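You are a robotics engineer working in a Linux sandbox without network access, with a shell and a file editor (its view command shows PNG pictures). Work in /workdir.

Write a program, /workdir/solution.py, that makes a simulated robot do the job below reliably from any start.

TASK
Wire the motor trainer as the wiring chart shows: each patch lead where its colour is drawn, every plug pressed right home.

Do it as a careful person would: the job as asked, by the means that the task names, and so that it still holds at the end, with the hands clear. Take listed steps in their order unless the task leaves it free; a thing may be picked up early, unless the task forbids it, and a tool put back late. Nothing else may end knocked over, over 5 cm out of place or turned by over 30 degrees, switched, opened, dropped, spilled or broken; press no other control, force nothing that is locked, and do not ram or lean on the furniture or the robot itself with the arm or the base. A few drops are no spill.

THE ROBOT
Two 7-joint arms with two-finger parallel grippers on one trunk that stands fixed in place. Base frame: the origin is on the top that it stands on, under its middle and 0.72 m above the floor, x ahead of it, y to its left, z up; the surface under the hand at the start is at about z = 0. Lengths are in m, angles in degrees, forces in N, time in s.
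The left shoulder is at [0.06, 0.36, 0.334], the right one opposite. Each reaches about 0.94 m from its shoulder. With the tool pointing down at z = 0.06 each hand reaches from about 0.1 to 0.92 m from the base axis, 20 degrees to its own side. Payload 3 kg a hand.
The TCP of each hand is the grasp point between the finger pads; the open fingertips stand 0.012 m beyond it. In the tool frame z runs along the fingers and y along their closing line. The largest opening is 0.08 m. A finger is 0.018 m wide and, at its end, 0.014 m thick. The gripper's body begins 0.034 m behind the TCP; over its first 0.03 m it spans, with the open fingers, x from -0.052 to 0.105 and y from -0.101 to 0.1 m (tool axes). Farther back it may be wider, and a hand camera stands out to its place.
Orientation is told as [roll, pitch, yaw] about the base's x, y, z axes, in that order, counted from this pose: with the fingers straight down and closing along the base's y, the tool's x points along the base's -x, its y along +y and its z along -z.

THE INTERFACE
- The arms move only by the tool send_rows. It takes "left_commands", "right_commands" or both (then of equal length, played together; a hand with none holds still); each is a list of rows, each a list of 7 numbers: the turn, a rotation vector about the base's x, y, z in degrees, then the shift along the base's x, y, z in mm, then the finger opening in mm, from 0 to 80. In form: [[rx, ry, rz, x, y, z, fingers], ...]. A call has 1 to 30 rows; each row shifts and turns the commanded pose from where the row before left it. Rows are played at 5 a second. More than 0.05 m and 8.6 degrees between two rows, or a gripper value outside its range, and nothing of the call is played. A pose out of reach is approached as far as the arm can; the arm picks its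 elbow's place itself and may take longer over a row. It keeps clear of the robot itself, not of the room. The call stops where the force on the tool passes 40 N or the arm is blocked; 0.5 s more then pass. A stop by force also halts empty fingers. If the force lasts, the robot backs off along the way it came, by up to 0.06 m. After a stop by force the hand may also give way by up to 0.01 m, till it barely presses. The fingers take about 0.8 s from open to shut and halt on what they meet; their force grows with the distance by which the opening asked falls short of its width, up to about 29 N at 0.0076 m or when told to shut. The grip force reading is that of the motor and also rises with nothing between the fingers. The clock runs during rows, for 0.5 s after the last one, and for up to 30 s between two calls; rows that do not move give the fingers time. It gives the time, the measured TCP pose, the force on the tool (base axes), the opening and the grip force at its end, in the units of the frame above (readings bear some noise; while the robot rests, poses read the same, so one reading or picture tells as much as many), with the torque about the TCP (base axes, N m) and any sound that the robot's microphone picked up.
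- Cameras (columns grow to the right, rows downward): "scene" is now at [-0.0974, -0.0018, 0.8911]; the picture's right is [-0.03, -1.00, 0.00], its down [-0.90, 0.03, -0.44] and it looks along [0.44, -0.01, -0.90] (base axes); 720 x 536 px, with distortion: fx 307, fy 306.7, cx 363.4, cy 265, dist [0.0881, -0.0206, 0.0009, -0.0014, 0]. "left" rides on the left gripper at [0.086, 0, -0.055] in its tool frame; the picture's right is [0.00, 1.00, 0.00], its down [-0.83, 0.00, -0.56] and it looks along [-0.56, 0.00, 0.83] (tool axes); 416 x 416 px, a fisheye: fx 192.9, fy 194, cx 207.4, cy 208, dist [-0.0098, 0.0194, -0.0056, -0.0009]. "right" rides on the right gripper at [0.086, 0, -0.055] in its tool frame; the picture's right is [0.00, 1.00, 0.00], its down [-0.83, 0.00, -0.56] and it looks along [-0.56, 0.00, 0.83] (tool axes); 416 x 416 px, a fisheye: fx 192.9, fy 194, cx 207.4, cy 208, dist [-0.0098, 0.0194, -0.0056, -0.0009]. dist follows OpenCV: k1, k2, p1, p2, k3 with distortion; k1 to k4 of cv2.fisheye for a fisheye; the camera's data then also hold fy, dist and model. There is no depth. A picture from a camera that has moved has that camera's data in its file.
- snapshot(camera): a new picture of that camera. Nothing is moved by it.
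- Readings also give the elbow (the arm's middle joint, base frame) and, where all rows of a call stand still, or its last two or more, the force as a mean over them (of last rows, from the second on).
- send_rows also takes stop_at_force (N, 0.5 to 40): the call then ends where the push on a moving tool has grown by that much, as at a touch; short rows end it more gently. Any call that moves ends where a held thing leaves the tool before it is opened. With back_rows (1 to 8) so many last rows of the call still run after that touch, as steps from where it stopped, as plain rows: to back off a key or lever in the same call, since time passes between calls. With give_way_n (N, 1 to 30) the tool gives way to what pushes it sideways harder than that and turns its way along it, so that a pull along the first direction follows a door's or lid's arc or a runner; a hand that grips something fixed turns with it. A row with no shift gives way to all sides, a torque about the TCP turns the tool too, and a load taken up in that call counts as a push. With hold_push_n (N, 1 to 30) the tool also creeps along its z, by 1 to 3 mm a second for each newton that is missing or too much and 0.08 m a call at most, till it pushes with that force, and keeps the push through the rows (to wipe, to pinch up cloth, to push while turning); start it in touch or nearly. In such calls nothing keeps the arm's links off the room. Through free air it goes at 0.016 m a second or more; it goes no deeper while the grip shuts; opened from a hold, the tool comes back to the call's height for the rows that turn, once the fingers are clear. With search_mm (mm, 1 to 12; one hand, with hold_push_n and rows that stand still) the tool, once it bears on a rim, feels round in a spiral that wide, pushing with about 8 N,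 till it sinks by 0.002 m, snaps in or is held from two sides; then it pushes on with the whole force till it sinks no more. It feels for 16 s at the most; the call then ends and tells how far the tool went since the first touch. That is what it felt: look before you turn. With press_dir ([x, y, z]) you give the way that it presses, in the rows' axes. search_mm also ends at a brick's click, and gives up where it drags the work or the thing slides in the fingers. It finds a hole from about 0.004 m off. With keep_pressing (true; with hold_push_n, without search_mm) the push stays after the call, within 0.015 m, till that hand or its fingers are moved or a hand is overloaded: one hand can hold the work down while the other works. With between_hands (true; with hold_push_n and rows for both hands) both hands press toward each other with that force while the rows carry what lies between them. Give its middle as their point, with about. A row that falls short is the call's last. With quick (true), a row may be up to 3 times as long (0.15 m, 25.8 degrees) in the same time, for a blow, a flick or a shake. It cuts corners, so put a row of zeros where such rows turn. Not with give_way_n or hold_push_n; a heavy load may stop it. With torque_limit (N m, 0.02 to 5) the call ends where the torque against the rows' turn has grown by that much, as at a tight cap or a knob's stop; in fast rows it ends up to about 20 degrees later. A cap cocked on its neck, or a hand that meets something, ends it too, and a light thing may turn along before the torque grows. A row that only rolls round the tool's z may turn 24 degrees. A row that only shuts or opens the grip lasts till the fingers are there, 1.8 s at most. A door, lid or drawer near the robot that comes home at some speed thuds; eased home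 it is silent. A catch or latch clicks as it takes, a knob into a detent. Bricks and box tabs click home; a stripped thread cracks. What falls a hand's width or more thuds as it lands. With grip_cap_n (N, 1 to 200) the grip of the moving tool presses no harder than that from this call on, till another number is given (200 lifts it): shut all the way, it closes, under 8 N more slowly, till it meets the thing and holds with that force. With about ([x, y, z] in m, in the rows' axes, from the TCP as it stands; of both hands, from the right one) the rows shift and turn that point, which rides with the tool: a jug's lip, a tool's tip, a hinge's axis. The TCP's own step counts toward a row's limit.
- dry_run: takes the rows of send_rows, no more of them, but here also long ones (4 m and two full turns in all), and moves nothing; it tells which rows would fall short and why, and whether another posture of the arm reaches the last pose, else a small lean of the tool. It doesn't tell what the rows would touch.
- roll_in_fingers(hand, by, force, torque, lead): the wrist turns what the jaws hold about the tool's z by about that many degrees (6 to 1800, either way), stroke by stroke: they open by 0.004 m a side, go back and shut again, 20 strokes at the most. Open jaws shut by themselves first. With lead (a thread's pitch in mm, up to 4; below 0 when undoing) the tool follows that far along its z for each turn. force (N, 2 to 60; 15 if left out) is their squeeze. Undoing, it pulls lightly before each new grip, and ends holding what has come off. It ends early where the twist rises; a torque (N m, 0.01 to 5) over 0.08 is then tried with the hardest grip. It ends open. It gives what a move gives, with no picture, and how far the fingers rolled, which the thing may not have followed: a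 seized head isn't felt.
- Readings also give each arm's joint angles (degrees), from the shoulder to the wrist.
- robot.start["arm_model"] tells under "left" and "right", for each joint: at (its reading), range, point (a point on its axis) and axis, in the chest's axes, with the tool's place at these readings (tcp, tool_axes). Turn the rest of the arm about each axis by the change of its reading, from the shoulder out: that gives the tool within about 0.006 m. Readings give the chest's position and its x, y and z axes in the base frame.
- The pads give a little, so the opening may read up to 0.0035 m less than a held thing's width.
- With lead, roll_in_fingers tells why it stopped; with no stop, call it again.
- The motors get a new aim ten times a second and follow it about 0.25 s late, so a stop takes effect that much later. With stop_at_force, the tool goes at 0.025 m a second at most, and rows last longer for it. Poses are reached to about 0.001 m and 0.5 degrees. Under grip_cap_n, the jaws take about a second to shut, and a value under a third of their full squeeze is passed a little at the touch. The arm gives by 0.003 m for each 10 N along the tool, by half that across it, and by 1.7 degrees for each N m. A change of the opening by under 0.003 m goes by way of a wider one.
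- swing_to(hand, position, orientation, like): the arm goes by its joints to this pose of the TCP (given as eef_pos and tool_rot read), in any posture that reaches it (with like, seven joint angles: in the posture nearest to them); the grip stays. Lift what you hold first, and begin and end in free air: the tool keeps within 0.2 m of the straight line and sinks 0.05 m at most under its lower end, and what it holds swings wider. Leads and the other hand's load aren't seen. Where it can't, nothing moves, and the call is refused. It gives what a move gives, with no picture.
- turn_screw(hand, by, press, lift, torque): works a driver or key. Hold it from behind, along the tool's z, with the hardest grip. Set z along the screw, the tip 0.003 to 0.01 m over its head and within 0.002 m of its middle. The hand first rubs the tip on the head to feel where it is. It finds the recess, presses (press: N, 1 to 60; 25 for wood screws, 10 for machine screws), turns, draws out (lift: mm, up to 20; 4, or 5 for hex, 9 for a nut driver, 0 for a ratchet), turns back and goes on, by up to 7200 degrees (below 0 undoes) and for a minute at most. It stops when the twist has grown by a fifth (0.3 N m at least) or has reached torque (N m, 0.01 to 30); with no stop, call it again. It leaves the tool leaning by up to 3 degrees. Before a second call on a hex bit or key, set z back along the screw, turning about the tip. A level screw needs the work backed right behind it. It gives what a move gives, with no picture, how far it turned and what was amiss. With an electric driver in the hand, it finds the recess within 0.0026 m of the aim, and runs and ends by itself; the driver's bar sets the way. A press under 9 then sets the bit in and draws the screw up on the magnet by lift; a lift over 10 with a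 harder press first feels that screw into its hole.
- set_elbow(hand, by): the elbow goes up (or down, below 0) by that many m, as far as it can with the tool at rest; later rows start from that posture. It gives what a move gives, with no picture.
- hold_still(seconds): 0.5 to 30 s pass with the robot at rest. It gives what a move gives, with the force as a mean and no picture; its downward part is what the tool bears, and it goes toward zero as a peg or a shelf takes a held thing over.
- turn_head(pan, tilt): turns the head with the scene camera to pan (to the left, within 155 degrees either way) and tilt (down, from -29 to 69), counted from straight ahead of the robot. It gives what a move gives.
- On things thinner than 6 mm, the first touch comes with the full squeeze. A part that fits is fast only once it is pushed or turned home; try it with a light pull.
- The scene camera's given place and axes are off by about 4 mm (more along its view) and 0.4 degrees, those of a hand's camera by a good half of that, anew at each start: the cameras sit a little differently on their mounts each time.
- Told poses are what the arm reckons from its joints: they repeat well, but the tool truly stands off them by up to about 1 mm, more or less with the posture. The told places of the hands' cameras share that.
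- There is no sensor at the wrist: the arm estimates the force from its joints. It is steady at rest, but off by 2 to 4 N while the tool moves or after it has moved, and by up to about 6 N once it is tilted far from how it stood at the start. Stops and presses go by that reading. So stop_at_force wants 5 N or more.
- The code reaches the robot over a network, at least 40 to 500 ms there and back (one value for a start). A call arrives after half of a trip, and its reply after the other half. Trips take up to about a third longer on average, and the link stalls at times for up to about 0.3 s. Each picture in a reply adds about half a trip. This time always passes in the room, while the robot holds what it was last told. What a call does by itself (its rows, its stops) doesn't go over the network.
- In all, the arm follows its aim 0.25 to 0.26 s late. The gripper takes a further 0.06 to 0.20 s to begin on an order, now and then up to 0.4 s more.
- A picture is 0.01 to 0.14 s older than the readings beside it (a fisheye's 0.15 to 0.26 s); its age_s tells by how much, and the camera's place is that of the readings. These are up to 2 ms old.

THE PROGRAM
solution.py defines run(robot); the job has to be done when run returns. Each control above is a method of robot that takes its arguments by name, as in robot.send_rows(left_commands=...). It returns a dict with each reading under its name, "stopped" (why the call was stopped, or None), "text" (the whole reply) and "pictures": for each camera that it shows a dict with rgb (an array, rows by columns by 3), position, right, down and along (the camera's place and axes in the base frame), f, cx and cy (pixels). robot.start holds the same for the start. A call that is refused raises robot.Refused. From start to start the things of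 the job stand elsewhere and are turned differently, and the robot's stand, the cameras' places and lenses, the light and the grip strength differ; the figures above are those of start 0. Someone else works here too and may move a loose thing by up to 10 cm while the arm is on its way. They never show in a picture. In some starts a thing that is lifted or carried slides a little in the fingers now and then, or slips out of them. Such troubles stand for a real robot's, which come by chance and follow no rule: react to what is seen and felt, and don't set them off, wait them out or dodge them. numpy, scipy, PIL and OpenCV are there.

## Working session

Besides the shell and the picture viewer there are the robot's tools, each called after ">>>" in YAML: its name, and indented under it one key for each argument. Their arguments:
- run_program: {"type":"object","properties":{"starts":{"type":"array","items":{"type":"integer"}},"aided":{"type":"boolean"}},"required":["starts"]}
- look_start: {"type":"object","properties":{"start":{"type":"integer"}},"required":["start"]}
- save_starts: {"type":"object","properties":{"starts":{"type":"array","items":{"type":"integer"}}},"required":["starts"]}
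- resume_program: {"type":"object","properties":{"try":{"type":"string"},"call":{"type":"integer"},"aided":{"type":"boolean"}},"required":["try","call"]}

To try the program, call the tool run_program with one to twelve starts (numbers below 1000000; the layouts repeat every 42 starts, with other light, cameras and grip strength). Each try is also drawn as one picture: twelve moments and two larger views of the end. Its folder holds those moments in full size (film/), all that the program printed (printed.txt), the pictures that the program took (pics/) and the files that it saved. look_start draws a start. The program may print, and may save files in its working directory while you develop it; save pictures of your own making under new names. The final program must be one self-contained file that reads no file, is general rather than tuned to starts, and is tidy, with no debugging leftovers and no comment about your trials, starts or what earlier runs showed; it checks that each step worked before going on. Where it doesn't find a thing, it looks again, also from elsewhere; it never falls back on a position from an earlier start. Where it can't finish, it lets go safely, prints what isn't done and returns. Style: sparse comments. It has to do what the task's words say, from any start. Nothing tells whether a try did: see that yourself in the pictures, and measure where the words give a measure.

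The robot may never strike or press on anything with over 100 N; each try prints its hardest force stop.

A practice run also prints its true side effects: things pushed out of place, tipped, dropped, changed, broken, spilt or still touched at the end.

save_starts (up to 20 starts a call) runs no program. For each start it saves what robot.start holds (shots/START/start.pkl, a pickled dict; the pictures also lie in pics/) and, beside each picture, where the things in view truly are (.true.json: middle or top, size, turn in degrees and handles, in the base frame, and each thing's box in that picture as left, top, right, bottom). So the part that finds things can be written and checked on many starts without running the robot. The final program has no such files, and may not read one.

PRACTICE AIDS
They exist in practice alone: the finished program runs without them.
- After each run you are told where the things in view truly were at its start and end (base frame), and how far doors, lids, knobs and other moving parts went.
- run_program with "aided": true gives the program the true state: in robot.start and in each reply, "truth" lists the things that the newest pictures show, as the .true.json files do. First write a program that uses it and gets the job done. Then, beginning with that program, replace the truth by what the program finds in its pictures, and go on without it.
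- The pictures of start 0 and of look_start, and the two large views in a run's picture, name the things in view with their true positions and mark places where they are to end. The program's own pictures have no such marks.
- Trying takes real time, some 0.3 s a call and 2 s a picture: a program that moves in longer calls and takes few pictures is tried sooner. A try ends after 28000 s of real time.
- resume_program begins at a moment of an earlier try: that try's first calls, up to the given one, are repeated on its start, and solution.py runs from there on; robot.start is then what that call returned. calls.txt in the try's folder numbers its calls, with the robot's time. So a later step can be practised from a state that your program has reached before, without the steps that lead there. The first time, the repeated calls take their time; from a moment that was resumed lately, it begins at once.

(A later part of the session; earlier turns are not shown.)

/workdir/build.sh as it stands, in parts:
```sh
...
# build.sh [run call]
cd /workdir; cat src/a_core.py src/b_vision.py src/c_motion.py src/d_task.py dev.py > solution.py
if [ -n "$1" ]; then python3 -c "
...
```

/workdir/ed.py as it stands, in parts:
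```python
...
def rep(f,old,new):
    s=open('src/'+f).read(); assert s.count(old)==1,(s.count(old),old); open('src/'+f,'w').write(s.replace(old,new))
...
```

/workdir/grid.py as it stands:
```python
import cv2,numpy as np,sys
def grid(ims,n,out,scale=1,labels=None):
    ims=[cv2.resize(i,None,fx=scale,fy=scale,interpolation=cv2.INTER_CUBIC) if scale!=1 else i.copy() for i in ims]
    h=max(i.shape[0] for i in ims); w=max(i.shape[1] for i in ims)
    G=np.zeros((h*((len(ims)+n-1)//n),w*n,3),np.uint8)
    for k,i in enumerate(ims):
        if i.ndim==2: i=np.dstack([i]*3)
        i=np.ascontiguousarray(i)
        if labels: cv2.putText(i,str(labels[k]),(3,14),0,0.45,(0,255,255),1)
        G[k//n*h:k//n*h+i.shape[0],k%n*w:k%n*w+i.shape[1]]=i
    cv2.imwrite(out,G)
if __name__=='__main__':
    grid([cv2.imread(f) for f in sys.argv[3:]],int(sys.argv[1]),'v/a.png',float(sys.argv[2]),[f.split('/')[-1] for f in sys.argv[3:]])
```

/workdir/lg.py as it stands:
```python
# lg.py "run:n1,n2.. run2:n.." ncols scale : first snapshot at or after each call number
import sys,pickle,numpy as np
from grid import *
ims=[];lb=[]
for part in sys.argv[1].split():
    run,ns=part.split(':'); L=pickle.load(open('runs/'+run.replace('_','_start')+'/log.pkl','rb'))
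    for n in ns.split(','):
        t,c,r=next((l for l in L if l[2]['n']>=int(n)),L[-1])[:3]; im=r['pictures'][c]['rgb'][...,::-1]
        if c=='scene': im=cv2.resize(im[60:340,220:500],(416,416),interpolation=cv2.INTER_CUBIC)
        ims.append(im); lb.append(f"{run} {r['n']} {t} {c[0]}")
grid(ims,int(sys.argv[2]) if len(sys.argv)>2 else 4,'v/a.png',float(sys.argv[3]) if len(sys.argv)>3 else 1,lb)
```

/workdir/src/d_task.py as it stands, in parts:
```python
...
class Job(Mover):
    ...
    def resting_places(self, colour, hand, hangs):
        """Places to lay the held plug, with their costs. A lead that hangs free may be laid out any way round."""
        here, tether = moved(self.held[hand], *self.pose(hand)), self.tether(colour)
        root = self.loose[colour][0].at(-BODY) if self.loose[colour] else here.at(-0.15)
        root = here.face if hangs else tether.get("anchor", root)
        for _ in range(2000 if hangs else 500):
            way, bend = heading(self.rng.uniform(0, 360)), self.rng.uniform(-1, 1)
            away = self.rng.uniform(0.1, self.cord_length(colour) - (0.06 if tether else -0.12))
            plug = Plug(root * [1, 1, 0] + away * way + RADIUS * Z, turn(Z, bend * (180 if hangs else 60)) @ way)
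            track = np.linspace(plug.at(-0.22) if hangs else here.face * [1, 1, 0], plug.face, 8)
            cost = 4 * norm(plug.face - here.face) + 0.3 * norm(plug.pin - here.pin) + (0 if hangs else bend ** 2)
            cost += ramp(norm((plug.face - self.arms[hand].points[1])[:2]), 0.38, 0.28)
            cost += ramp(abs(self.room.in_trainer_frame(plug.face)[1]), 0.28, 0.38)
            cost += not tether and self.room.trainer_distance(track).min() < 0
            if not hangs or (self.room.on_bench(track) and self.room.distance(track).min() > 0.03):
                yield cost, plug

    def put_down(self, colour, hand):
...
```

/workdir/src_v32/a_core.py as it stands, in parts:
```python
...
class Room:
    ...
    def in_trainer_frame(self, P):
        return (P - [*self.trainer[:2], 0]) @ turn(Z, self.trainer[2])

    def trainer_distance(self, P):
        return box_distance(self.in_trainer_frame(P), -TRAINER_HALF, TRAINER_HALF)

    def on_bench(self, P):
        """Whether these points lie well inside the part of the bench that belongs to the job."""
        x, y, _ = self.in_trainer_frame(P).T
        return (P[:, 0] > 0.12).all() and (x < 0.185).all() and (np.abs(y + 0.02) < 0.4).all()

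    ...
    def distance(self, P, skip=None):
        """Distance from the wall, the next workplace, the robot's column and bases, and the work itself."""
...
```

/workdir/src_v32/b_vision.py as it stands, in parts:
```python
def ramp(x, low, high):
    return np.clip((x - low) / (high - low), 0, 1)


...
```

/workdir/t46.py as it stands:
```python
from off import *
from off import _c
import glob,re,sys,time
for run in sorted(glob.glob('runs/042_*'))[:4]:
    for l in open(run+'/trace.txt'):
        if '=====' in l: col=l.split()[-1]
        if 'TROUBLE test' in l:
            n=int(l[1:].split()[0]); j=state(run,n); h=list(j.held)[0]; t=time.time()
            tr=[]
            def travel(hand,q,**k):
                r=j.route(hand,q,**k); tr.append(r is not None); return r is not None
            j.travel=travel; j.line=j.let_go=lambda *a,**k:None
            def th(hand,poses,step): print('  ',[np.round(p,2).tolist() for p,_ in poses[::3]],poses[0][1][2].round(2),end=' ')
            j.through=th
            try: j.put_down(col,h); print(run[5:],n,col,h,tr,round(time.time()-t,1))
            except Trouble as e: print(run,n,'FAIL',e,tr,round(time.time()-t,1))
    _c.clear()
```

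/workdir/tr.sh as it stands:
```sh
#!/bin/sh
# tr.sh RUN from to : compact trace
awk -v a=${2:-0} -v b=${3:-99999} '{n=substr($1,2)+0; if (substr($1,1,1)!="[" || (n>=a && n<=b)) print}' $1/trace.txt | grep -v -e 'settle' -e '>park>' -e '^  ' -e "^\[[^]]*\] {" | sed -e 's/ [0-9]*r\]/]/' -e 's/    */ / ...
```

View /workdir/v/b.png

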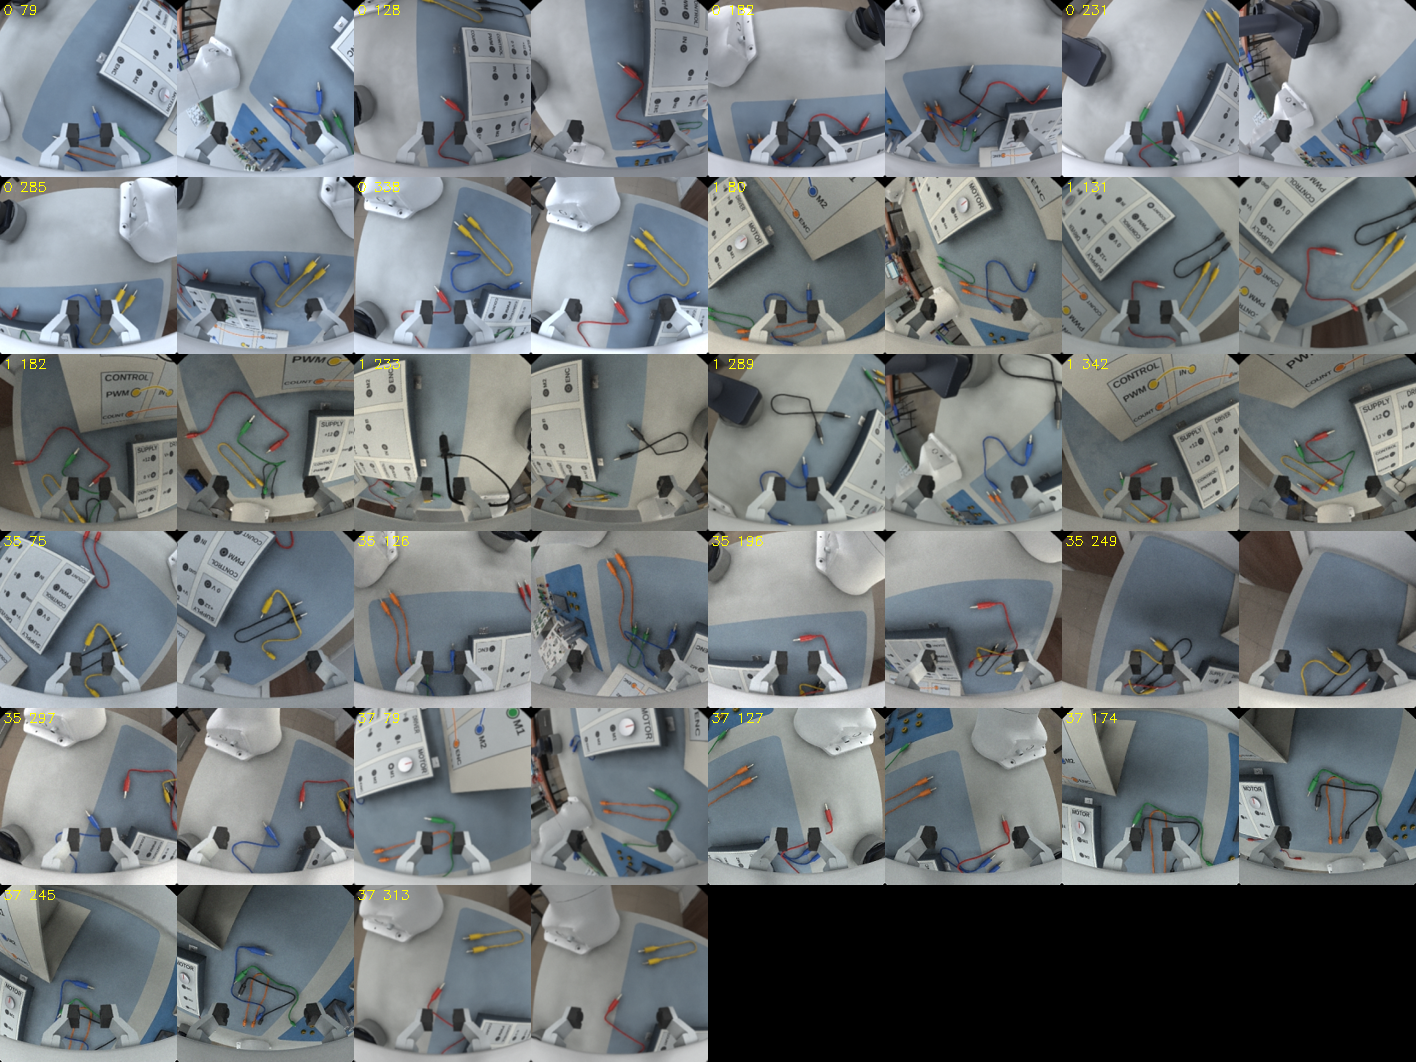

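```bash
cd /workdir && sh tr.sh runs/043_start1 186 226 170 | grep -v park; python3 lg.py "043_1:192,196,200,204,208,222" 3 0.9
```

```text
[186 351s] FIRST>recover>shed_>shed>line r [0.4348, 0.2344, 0.1399] [0, 0, 172] F [-0.5, 2.0, 0.3] gap 0.0787 
[188 352s] snap 28 right FIRST>recover>shed_
[189 354s] FIRST>recover>withdraw>ease>line r [0.4348, 0.2347, 0.1899] [0, 0, 172] F [0.0, 0.3, -0.5] gap 0.0787 
[190 360s] FIRST>recover>withdraw>rise>ease>line r [0.4344, 0.234, 0.3004] [0, 0, 172] F [0.4, 1.1, -2.1] gap 0.0787 
[191 361s] FIRST>recover>withdraw>grip r [0.4344, 0.2339, 0.3002] [0, 0, 172] F [0.2, 0.8, -1.9] gap 0.0787 
[193 368s] ===== yellow
[194 371s] FIRST>locate>survey>swing>travel><genexpr> r [0.6314, -0.4803, 0.4847] [-11, -19, -30] F [1.5, 0.4, -0.8] gap 0.0787 
[195 372s] FIRST>locate>survey>swing>travel><genexpr> r [0.6234, -0.1389, 0.3856] [-9, -20, -15] F [0.7, 1.5, 0.6] gap 0.0787 
[196 375s] FIRST>locate>survey>swing>travel><genexpr> r [0.3148, 0.2768, 0.1886] [4, -6, 1] F [-0.6, 1.2, 0.9] gap 0.0787 
[198 377s] snap 29 right FIRST>locate>survey
[201 387s] FIRST>locate>survey>swing>travel><genexpr> l [0.3896, 0.3173, 0.2353] [-12, 13, -43] F [-0.1, 0.0, 1.2] gap 0.0216 
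[202 388s] FIRST>locate>survey>swing>travel><genexpr> l [0.3728, 0.2402, 0.1588] [-15, 15, -52] F [0.9, 0.2, 1.5] gap 0.0216 
[204 389s] snap 30 left FIRST>locate>survey
[207 397s] FIRST>aim_at>go_above>grip r [0.2073, -0.8943, 0.4123] [3, 4, -61] F [0.3, 0.6, -0.6] gap 0.0154 
[208 401s] FIRST>aim_at>go_above>swing>travel><genexpr> r [0.6434, -0.2488, 0.4051] [-15, -11, -11] F [0.2, 1.7, -0.7] gap 0.0154 
[209 404s] FIRST>aim_at>go_above>swing>travel><genexpr> r [0.2606, 0.2677, 0.0778] [0, 10, 21] F [0.8, 1.6, -1.4] gap 0.0154 
[211 405s] snap 31 right FIRST>aim_at
[212 406s] FIRST>pick>line r [0.2539, 0.2661, 0.0399] [0, 9, 20] F [-0.1, 1.1, 0.8] gap 0.0154 
[213 408s] FIRST>pick>line r [0.2506, 0.2648, 0.0184] [0, 9, 20] F [-0.9, 1.4, 0.3] gap 0.0154 
[214 409s] FIRST>pick>grip r [0.2507, 0.2649, 0.0188] [0, 9, 20] F [-0.6, 1.6, 0.4] gap 0.0028 
[215 411s] FIRST>pick>line r [0.2563, 0.266, 0.0575] [0, 9, 20] F [-0.7, 2.7, -0.6] gap 0.0022 
[216 414s] FIRST>pick>rise>line r [0.2565, 0.2658, 0.4402] [0, 9, 20] F [-0.4, 1.1, -0.7] gap 0.0022 
[217 418s] FIRST>hand_over>swing>travel><genexpr> r [0.3742, 0.0431, 0.4425] [30, -35, 61] F [-1.9, -0.4, -1.4] gap 0.0022 
[218 419s] FIRST>hand_over>grip l [0.2082, 0.8948, 0.4129] [-2, 4, 61] F [-1.7, -0.4, -0.3] gap 0.0255 
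[219 420s] FIRST>hand_over>swing>travel><genexpr> l [0.2376, 0.8678, 0.4182] [-6, 5, 57] F [-1.9, 0.4, 1.5] gap 0.0255 
[220 424s] FIRST>hand_over>swing>travel><genexpr> l [0.3969, 0.1196, 0.5012] [-51, 24, -10] F [1.0, -1.1, 2.0] gap 0.0255 
[222 424s] snap 32 left FIRST>hand_over
[222 424s] in hand [ 0.0062  0.0006 -0.1221] -0.4662087005583377
[222 424s] in hand [-0.0004 -0.0027  2.3367] -0.05268361219279654
[222 424s] TROUBLE the yellow plug is not to be seen in the hand
[223 428s] FIRST>recover>withdraw>ease>line l [0.4174, 0.1561, 0.5293] [-51, 24, -10] F [-1.4, -1.2, 1.0] gap 0.0255 
[224 429s] FIRST>recover>withdraw>grip l [0.4173, 0.156, 0.5293] [-51, 24, -10] F [-1.3, -1.1, 1.0] gap 0.0795 
[226 436s] FIRST>recover>put_down>travel><genexpr> r [0.2116, 0.2182, 0.4424] [0, 0, 91] F [0.7, 1.3, -1.3] gap 0.0022 
```

View /workdir/v/a.png

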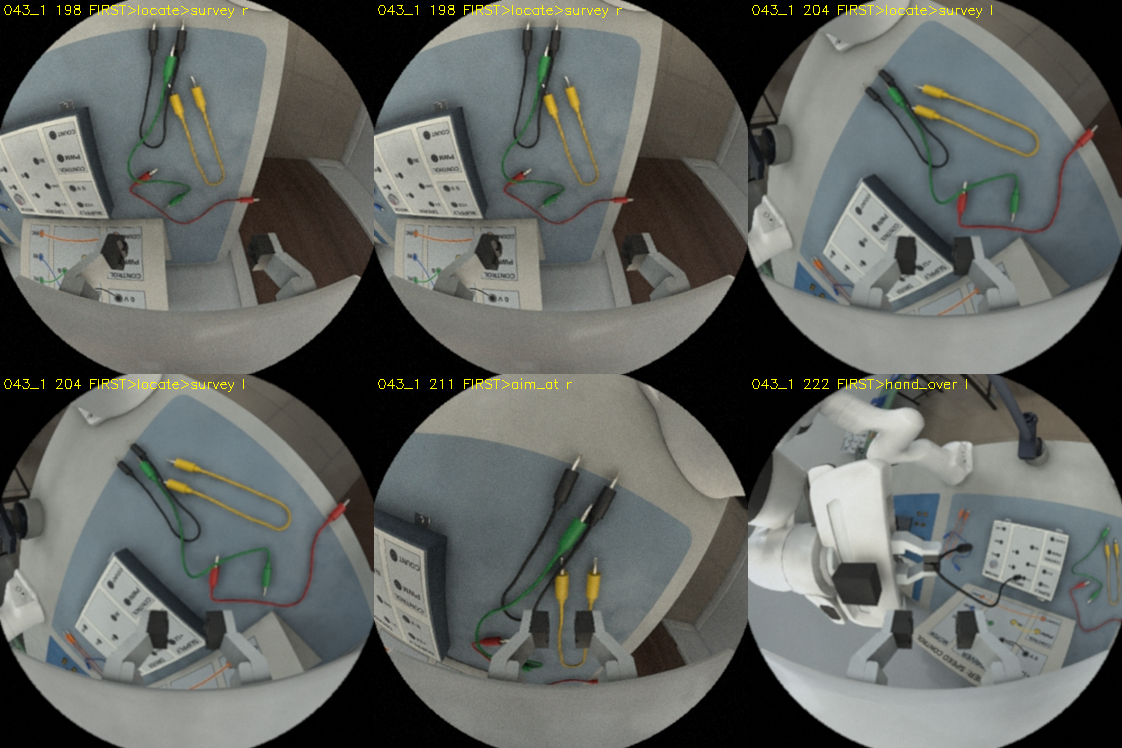

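```bash
cd /workdir && cat > /tmp/e.py <<'EOF'
from ed import *
rep('d_task.py','''            cost += ramp(abs(self.room.in_trainer_frame(plug.face)[1]), 0.28, 0.38)
            cost += not tether and self.room.trainer_distance(track).min() < 0
            if not hangs or (self.room.on_bench(track) and self.room.distance(track).min() > 0.03):
                yield cost, plug
''','''            sideways = np.abs(self.room.in_trainer_frame(track)[:, 1])
            cost += ramp(sideways[-1], 0.28, 0.38) + (not tether and self.room.trainer_distance(track).min() < 0)
            if not hangs or (sideways[0] < 0.27 and self.room.on_bench(track) and self.room.distance(track).min() > 0.03):
                yield cost, plug
''')
EOF
python3 - < /tmp/e.py && python3 t46.py | cut -c1-110 && ./build.sh
```

```text
   [[0.42, -0.15, 0.32], [0.22, -0.13, 0.05]] [ 0.5  -0.   -0.87] 042_start0 112 blue left [True] 1.3
   [[0.37, -0.18, 0.31], [0.17, -0.18, 0.05]] [ 0.5  -0.   -0.87] 042_start0 190 red left [True] 1.6
   [[0.48, -0.24, 0.32], [0.3, -0.17, 0.05]] [ 0.5   0.   -0.87] 042_start0 277 black right [True] 2.6
   [[0.44, -0.16, 0.31], [0.24, -0.17, 0.05]] [ 0.5  -0.   -0.87] 042_start0 437 red left [True] 1.4
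   [[0.26, 0.29, 0.3], [0.46, 0.3, 0.05]] [ 0.5   0.   -0.87] 042_start1 106 blue right [True] 1.5
   [[0.37, 0.24, 0.31], [0.2, 0.14, 0.05]] [ 0.5   0.   -0.87] 042_start1 195 red left [True] 1.5
   [[0.3, -0.21, 0.3], [0.18, -0.06, 0.05]] [ 0.5   0.   -0.87] 042_start1 340 blue right [True] 2.6
   [[0.26, -0.24, 0.32], [0.46, -0.24, 0.05]] [ 0.5   0.   -0.87] 042_start1 429 red left [True] 3.0
   [[0.22, 0.22, 0.32], [0.21, 0.02, 0.05]] [ 0.5  -0.   -0.87] 042_start2 90 blue right [True] 1.3
   [[0.23, 0.1, 0.31], [0.2, -0.09, 0.05]] [ 0.5  -0.   -0.87] 042_start2 167 red left [True] 2.3
   [[0.32, -0.19, 0.32], [0.5, -0.28, 0.05]] [ 0.5  -0.   -0.87] 042_start2 255 black right [True] 2.8
   [[0.22, 0.05, 0.32], [0.19, -0.15, 0.05]] [ 0.5   0.   -0.87] 042_start2 338 blue left [True] 1.8
   [[0.23, -0.1, 0.32], [0.18, 0.09, 0.05]] [ 0.5   0.   -0.87] 042_start2 429 red right [True] 1.8
   [[0.47, 0.18, 0.32], [0.28, 0.26, 0.05]] [ 0.5  -0.   -0.87] 042_start35 152 blue right [True] 1.4
   [[0.39, -0.2, 0.31], [0.19, -0.16, 0.05]] [ 0.5   0.   -0.87] 042_start35 307 yellow left [True] 1.3
   [[0.44, -0.21, 0.3], [0.25, -0.14, 0.05]] [ 0.5  -0.   -0.87] 042_start35 391 blue right [True] 2.7
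```

>>> run_program:
  starts: [76,77,79,81,44,45,56,60]

```text
start 76: the program ran to its end; ended at 3602 s after 1917 calls; force stops 0; side effects: none; picture: runs/044_start76/film.png
truly, at the start (base frame, m): red patch lead middle [0.482, 0.192, 0.003]; red banana plug middle [0.407, 0.219, 0.006], turned -98.0 degrees; red banana plug middle [0.403, 0.19, 0.006], turned -98.0 degrees; black patch lead middle [0.273, 0.24, 0.003]; black banana plug middle [0.181, 0.256, 0.006], turned -90.0 degrees; black banana plug middle [0.18, 0.226, 0.006], turned -90.0 degrees; yellow patch lead middle [0.482, 0.347, 0.003]; yellow banana plug middle [0.395, 0.381, 0.006], turned -102.0 degrees; yellow banana plug middle [0.388, 0.352, 0.006], turned -102.0 degrees; blue patch lead middle [0.254, -0.105, 0.003]; blue banana plug middle [0.221, -0.017, 0.006], turned -129.0 degrees; blue banana plug middle [0.202, -0.041, 0.006], turned -129.0 degrees; green patch lead middle [0.286, -0.272, 0.003]; green banana plug middle [0.21, -0.217, 0.006], turned -116.0 degrees; green banana plug middle [0.197, -0.244, 0.006], turned -116.0 degrees; orange patch lead middle [0.398, -0.26, 0.003]
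truly, at the end (base frame, m): red patch lead middle [0.5, 0.25, 0.003]; red banana plug middle [0.423, 0.274, 0.006], turned -91.0 degrees; red banana plug middle [0.416, 0.207, 0.006], turned -67.0 degrees; black patch lead middle [0.241, 0.203, 0.003]; black banana plug middle [0.144, 0.261, 0.006], turned -116.0 degrees; black banana plug middle [0.198, 0.097, 0.006], turned -19.0 degrees; yellow patch lead middle [0.299, 0.099, 0.079]; yellow banana plug middle [0.329, 0.098, 0.045], turned 89.0 degrees; yellow banana plug middle [0.329, 0.042, 0.045], turned 12.0 degrees; blue patch lead middle [0.22, -0.061, 0.007]; blue banana plug middle [0.182, -0.033, 0.009], turned 9.0 degrees; blue banana plug middle [0.206, -0.1, 0.007], turned 34.0 degrees; green patch lead middle [0.232, -0.267, 0.003]; green banana plug middle [0.263, -0.167, 0.006], turned 169.0 degrees; green banana plug middle [0.146, -0.206, 0.006], turned -132.0 degrees; orange patch lead middle [0.337, -0.168, 0.035]
the red plug was missed
the blue plug was missed
the blue plug was missed
the blue plug was missed
the blue plug was missed
the blue plug was missed
the blue plug was missed
the blue plug was missed
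the held plug does not reach the trainer
the green plug was missed
the red plug was missed
the yellow plug was missed
the yellow plug was missed
the fingers met something beside the red plug
the black plug was missed
the yellow plug was missed
the yellow plug was missed
the black plug was missed
the fingers met something beside the yellow plug
the yellow plug was missed
the yellow plug was missed

start 77: the program ran to its end; ended at 1530 s after 758 calls; force stops 0; side effects: none; picture: runs/044_start77/film.png
truly, at the start (base frame, m): red patch lead middle [0.227, 0.12, 0.003]; red banana plug middle [0.153, 0.077, 0.006], turned -70.0 degrees; red banana plug middle [0.163, 0.049, 0.006], turned -70.0 degrees; black patch lead middle [0.439, 0.229, 0.003]; black banana plug middle [0.359, 0.279, 0.006], turned -113.0 degrees; black banana plug middle [0.348, 0.251, 0.006], turned -113.0 degrees; yellow patch lead middle [0.303, 0.214, 0.004]; yellow banana plug middle [0.249, 0.214, 0.006], turned -127.0 degrees; yellow banana plug middle [0.231, 0.19, 0.006], turned -127.0 degrees; blue patch lead middle [0.293, -0.12, 0.003]; blue banana plug middle [0.204, -0.096, 0.006], turned -76.0 degrees; blue banana plug middle [0.211, -0.125, 0.006], turned -76.0 degrees; green patch lead middle [0.428, -0.23, 0.003]; green banana plug middle [0.338, -0.202, 0.006], turned -98.0 degrees; green banana plug middle [0.334, -0.232, 0.006], turned -98.0 degrees; orange patch lead middle [0.292, -0.259, 0.002]
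truly, at the end (base frame, m): red patch lead middle [0.469, 0.07, 0.09]; red banana plug middle [0.425, 0.042, 0.045], turned -45.0 degrees; red banana plug middle [0.425, 0.098, 0.045], turned -137.0 degrees; black patch lead middle [0.367, 0.112, 0.08]; black banana plug middle [0.381, 0.042, 0.045], turned -89.0 degrees; black banana plug middle [0.387, 0.098, 0.045], turned 0.0 degrees; yellow patch lead middle [0.322, 0.111, 0.068]; yellow banana plug middle [0.329, 0.098, 0.045], turned -17.0 degrees; yellow banana plug middle [0.329, 0.042, 0.045], turned 54.0 degrees; blue patch lead middle [0.392, -0.017, 0.067]; blue banana plug middle [0.403, -0.002, 0.045], turned 136.0 degrees; blue banana plug middle [0.337, -0.064, 0.046], turned 179.0 degrees; green patch lead middle [0.347, -0.065, 0.063]; green banana plug middle [0.381, -0.064, 0.045], turned 180.0 degrees; green banana plug middle [0.355, -0.002, 0.045], turned -60.0 degrees; orange patch lead middle [0.338, -0.021, 0.077]
no place for the hands to meet

start 79: the program ran to its end; ended at 1466 s after 814 calls; force stops 0; side effects: none; picture: runs/044_start79/film.png
truly, at the start (base frame, m): red patch lead middle [0.288, 0.158, 0.003]; red banana plug middle [0.197, 0.159, 0.006], turned -88.0 degrees; red banana plug middle [0.198, 0.129, 0.006], turned -88.0 degrees; black patch lead middle [0.305, 0.198, 0.003]; black banana plug middle [0.227, 0.231, 0.006], turned -123.0 degrees; black banana plug middle [0.211, 0.206, 0.006], turned -123.0 degrees; yellow patch lead middle [0.3, 0.342, 0.003]; yellow banana plug middle [0.212, 0.312, 0.006], turned -63.0 degrees; yellow banana plug middle [0.225, 0.286, 0.006], turned -63.0 degrees; blue patch lead middle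 [0.224, -0.068, 0.003]; blue banana plug middle [0.147, -0.042, 0.006], turned -59.0 degrees; blue banana plug middle [0.162, -0.067, 0.006], turned -59.0 degrees; green patch lead middle [0.325, -0.129, 0.003]; green banana plug middle [0.23, -0.138, 0.006], turned -64.0 degrees; green banana plug middle [0.244, -0.165, 0.006], turned -64.0 degrees; orange patch lead middle [0.381, -0.251, 0.002]
truly, at the end (base frame, m): red patch lead middle [0.406, 0.067, 0.064]; red banana plug middle [0.425, 0.098, 0.045], turned 135.0 degrees; red banana plug middle [0.425, 0.042, 0.045], turned 164.0 degrees; black patch lead middle [0.355, 0.1, 0.064]; black banana plug middle [0.381, 0.042, 0.045], turned -70.0 degrees; black banana plug middle [0.387, 0.098, 0.045], turned -18.0 degrees; yellow patch lead middle [0.315, 0.109, 0.065]; yellow banana plug middle [0.329, 0.042, 0.045], turned -77.0 degrees; yellow banana plug middle [0.329, 0.098, 0.045], turned 0.0 degrees; blue patch lead middle [0.379, -0.078, 0.077]; blue banana plug middle [0.403, -0.002, 0.045], turned 165.0 degrees; blue banana plug middle [0.337, -0.064, 0.045], turned -104.0 degrees; green patch lead middle [0.365, -0.076, 0.065]; green banana plug middle [0.381, -0.064, 0.045], turned -165.0 degrees; green banana plug middle [0.355, -0.002, 0.045], turned -106.0 degrees; orange patch lead middle [0.347, 0.012, 0.084]

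start 81: the program ran to its end; ended at 1279 s after 769 calls; force stops 0; side effects: none; picture: runs/044_start81/film.png
truly, at the start (base frame, m): red patch lead middle [0.301, 0.161, 0.003]; red banana plug middle [0.217, 0.176, 0.006], turned -108.0 degrees; red banana plug middle [0.208, 0.147, 0.006], turned -108.0 degrees; black patch lead middle [0.41, 0.245, 0.003]; black banana plug middle [0.318, 0.263, 0.006], turned -92.0 degrees; black banana plug middle [0.317, 0.234, 0.006], turned -92.0 degrees; yellow patch lead middle [0.237, 0.228, 0.003]; yellow banana plug middle [0.154, 0.27, 0.006], turned -108.0 degrees; yellow banana plug middle [0.145, 0.242, 0.006], turned -108.0 degrees; blue patch lead middle [0.367, -0.153, 0.003]; blue banana plug middle [0.277, -0.132, 0.006], turned -94.0 degrees; blue banana plug middle [0.275, -0.162, 0.006], turned -94.0 degrees; green patch lead middle [0.372, -0.23, 0.003]; green banana plug middle [0.282, -0.204, 0.006], turned -97.0 degrees; green banana plug middle [0.279, -0.234, 0.006], turned -97.0 degrees; orange patch lead middle [0.276, -0.226, 0.005]
truly, at the end (base frame, m): red patch lead middle [0.382, 0.099, 0.08]; red banana plug middle [0.425, 0.042, 0.045], turned -6.0 degrees; red banana plug middle [0.425, 0.098, 0.045], turned 0.0 degrees; black patch lead middle [0.375, 0.109, 0.072]; black banana plug middle [0.381, 0.042, 0.045], turned -12.0 degrees; yellow patch lead middle [0.305, 0.105, 0.069]; yellow banana plug middle [0.329, 0.042, 0.045], turned -79.0 degrees; yellow banana plug middle [0.329, 0.098, 0.045], turned 0.0 degrees; blue patch lead middle [0.391, -0.077, 0.075]; blue banana plug middle [0.403, -0.002, 0.045], turned 135.0 degrees; blue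 banana plug middle [0.337, -0.064, 0.045], turned -165.0 degrees; green patch lead middle [0.341, -0.07, 0.09]; orange patch lead middle [0.312, -0.017, 0.079]; orange banana plug middle [0.293, -0.064, 0.045], turned -150.0 degrees; test motor middle [0.445, -0.875, 0.059], turned 0.0 degrees

start 44: the program ran to its end; ended at 2733 s after 1574 calls; force stops 0; side effects: none; picture: runs/044_start44/film.png
truly, at the start (base frame, m): red patch lead middle [0.325, 0.203, 0.003]; red banana plug middle [0.23, 0.202, 0.006], turned -74.0 degrees; red banana plug middle [0.238, 0.173, 0.006], turned -74.0 degrees; black patch lead middle [0.438, 0.288, 0.005]; black banana plug middle [0.347, 0.26, 0.006], turned -63.0 degrees; black banana plug middle [0.364, 0.233, 0.006], turned -65.0 degrees; yellow patch lead middle [0.494, 0.303, 0.004]; yellow banana plug middle [0.419, 0.361, 0.006], turned -123.0 degrees; yellow banana plug middle [0.403, 0.32, 0.006], turned -110.0 degrees; blue patch lead middle [0.436, -0.159, 0.004]; blue banana plug middle [0.346, -0.135, 0.006], turned -95.0 degrees; blue banana plug middle [0.343, -0.164, 0.006], turned -96.0 degrees; green patch lead middle [0.459, -0.173, 0.006]; green banana plug middle [0.375, -0.214, 0.006], turned -60.0 degrees; green banana plug middle [0.394, -0.241, 0.006], turned -51.0 degrees; orange patch lead middle [0.345, -0.242, 0.002]
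truly, at the end (base frame, m): red patch lead middle [0.458, 0.088, 0.056]; red banana plug middle [0.425, 0.042, 0.045], turned 166.0 degrees; red banana plug middle [0.425, 0.098, 0.045], turned 132.0 degrees; black patch lead middle [0.387, 0.085, 0.072]; black banana plug middle [0.381, 0.042, 0.045], turned 25.0 degrees; black banana plug middle [0.387, 0.098, 0.045], turned -168.0 degrees; yellow patch lead middle [0.364, 0.085, 0.058]; yellow banana plug middle [0.329, 0.042, 0.045], turned 90.0 degrees; yellow banana plug middle [0.329, 0.098, 0.045], turned 111.0 degrees; blue patch lead middle [0.359, -0.001, 0.057]; blue banana plug middle [0.337, -0.064, 0.045], turned 13.0 degrees; blue banana plug middle [0.403, -0.002, 0.045], turned 104.0 degrees; green patch lead middle [0.402, -0.039, 0.051]; green banana plug middle [0.381, -0.064, 0.045], turned -70.0 degrees; green banana plug middle [0.355, -0.002, 0.045], turned -61.0 degrees; orange patch lead middle [0.335, -0.011, 0.081]
the fingers met something beside the red plug
the fingers met something beside the red plug
the fingers met something beside the red plug
the black plug did not go into socket GND
the fingers met something over socket 0 V
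the fingers met something over socket 0 V

start 45: the program ran to its end; ended at 1313 s after 755 calls; force stops 0; side effects: none; picture: runs/044_start45/film.png
truly, at the start (base frame, m): red patch lead middle [0.25, 0.145, 0.003]; red banana plug middle [0.18, 0.099, 0.006], turned -69.0 degrees; red banana plug middle [0.191, 0.071, 0.006], turned -69.0 degrees; black patch lead middle [0.325, 0.183, 0.003]; black banana plug middle [0.248, 0.234, 0.006], turned -119.0 degrees; black banana plug middle [0.234, 0.208, 0.006], turned -119.0 degrees; yellow patch lead middle [0.318, 0.275, 0.003]; yellow banana plug middle [0.251, 0.341, 0.006], turned -125.0 degrees; yellow banana plug middle [0.234, 0.316, 0.006], turned -125.0 degrees; blue patch lead middle [0.256, -0.121, 0.003]; blue banana plug middle [0.165, -0.093, 0.006], turned -87.0 degrees; blue banana plug middle [0.167, -0.123, 0.006], turned -87.0 degrees; green patch lead middle [0.348, -0.183, 0.003]; green banana plug middle [0.259, -0.157, 0.006], turned -97.0 degrees; green banana plug middle [0.255, -0.187, 0.006], turned -97.0 degrees; orange patch lead middle [0.502, -0.256, 0.002]
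truly, at the end (base frame, m): red patch lead middle [0.384, 0.093, 0.077]; red banana plug middle [0.425, 0.042, 0.045], turned 13.0 degrees; red banana plug middle [0.425, 0.098, 0.045], turned -2.0 degrees; black patch lead middle [0.418, 0.074, 0.061]; black banana plug middle [0.381, 0.042, 0.045], turned -106.0 degrees; black banana plug middle [0.387, 0.098, 0.045], turned -18.0 degrees; yellow patch lead middle [0.323, 0.115, 0.071]; yellow banana plug middle [0.329, 0.042, 0.045], turned -70.0 degrees; yellow banana plug middle [0.329, 0.098, 0.045], turned 0.0 degrees; blue patch lead middle [0.386, -0.02, 0.071]; blue banana plug middle [0.403, -0.002, 0.045], turned 139.0 degrees; blue banana plug middle [0.337, -0.064, 0.045], turned -165.0 degrees; green patch lead middle [0.362, -0.073, 0.066]; green banana plug middle [0.381, -0.064, 0.045], turned -165.0 degrees; green banana plug middle [0.355, -0.002, 0.045], turned -60.0 degrees; orange patch lead middle [0.336, -0.011, 0.094]

start 56: the program ran to its end; ended at 1378 s after 725 calls; force stops 0; side effects: none; picture: runs/044_start56/film.png
truly, at the start (base frame, m): red patch lead middle [0.279, 0.183, 0.003]; red banana plug middle [0.193, 0.148, 0.006], turned -58.0 degrees; red banana plug middle [0.208, 0.122, 0.006], turned -58.0 degrees; black patch lead middle [0.362, 0.27, 0.003]; black banana plug middle [0.269, 0.275, 0.006], turned -84.0 degrees; black banana plug middle [0.272, 0.246, 0.006], turned -84.0 degrees; yellow patch lead middle [0.333, 0.37, 0.003]; yellow banana plug middle [0.242, 0.348, 0.006], turned -68.0 degrees; yellow banana plug middle [0.254, 0.32, 0.006], turned -68.0 degrees; blue patch lead middle [0.278, -0.119, 0.003]; blue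 banana plug middle [0.2, -0.074, 0.006], turned -79.0 degrees; blue banana plug middle [0.206, -0.104, 0.006], turned -79.0 degrees; green patch lead middle [0.47, -0.248, 0.003]; green banana plug middle [0.388, -0.203, 0.006], turned -110.0 degrees; green banana plug middle [0.379, -0.232, 0.006], turned -109.0 degrees; orange patch lead middle [0.351, -0.226, 0.002]
truly, at the end (base frame, m): red patch lead middle [0.413, 0.112, 0.064]; red banana plug middle [0.425, 0.042, 0.045], turned -90.0 degrees; red banana plug middle [0.425, 0.098, 0.045], turned 0.0 degrees; black patch lead middle [0.369, 0.108, 0.065]; black banana plug middle [0.381, 0.042, 0.045], turned -101.0 degrees; black banana plug middle [0.387, 0.098, 0.045], turned 0.0 degrees; yellow patch lead middle [0.345, 0.112, 0.091]; yellow banana plug middle [0.329, 0.042, 0.045], turned -45.0 degrees; yellow banana plug middle [0.329, 0.098, 0.045], turned -14.0 degrees; blue patch lead middle [0.384, -0.013, 0.071]; blue banana plug middle [0.403, -0.002, 0.045], turned -139.0 degrees; blue banana plug middle [0.337, -0.064, 0.045], turned 180.0 degrees; green patch lead middle [0.413, -0.026, 0.079]; green banana plug middle [0.381, -0.064, 0.045], turned -76.0 degrees; green banana plug middle [0.355, -0.002, 0.045], turned -60.0 degrees; orange patch lead middle [0.34, -0.001, 0.082]

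start 60: the program ran to its end; ended at 1472 s after 861 calls; force stops 0; side effects: none; picture: runs/044_start60/film.png
truly, at the start (base frame, m): red patch lead middle [0.231, 0.141, 0.003]; red banana plug middle [0.148, 0.112, 0.006], turned -74.0 degrees; red banana plug middle [0.156, 0.083, 0.006], turned -74.0 degrees; black patch lead middle [0.239, 0.226, 0.003]; black banana plug middle [0.151, 0.204, 0.006], turned -75.0 degrees; black banana plug middle [0.159, 0.175, 0.006], turned -75.0 degrees; yellow patch lead middle [0.328, 0.231, 0.003]; yellow banana plug middle [0.234, 0.231, 0.006], turned -81.0 degrees; yellow banana plug middle [0.239, 0.202, 0.006], turned -81.0 degrees; blue patch lead middle [0.299, -0.139, 0.003]; blue banana plug middle [0.206, -0.143, 0.006], turned -78.0 degrees; blue banana plug middle [0.212, -0.172, 0.006], turned -78.0 degrees; green patch lead middle [0.466, -0.221, 0.003]; green banana plug middle [0.377, -0.193, 0.006], turned -98.0 degrees; green banana plug middle [0.373, -0.222, 0.006], turned -98.0 degrees; orange patch lead middle [0.372, -0.261, 0.002]
truly, at the end (base frame, m): red patch lead middle [0.422, 0.045, 0.06]; red banana plug middle [0.425, 0.098, 0.045], turned 0.0 degrees; red banana plug middle [0.425, 0.042, 0.045], turned -17.0 degrees; black patch lead middle [0.363, 0.11, 0.093]; black banana plug middle [0.381, 0.042, 0.045], turned -82.0 degrees; black banana plug middle [0.387, 0.098, 0.045], turned -58.0 degrees; yellow patch lead middle [0.323, 0.113, 0.065]; yellow banana plug middle [0.329, 0.042, 0.045], turned -88.0 degrees; yellow banana plug middle [0.329, 0.098, 0.045], turned 0.0 degrees; blue patch lead middle [0.349, -0.047, 0.085]; blue banana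 plug middle [0.337, -0.064, 0.045], turned -180.0 degrees; blue banana plug middle [0.403, -0.002, 0.045], turned -135.0 degrees; green patch lead middle [0.369, -0.076, 0.065]; green banana plug middle [0.381, -0.064, 0.045], turned -165.0 degrees; green banana plug middle [0.355, -0.002, 0.045], turned -150.0 degrees; orange patch lead middle [0.351, -0.003, 0.072]
the green plug was missed
```

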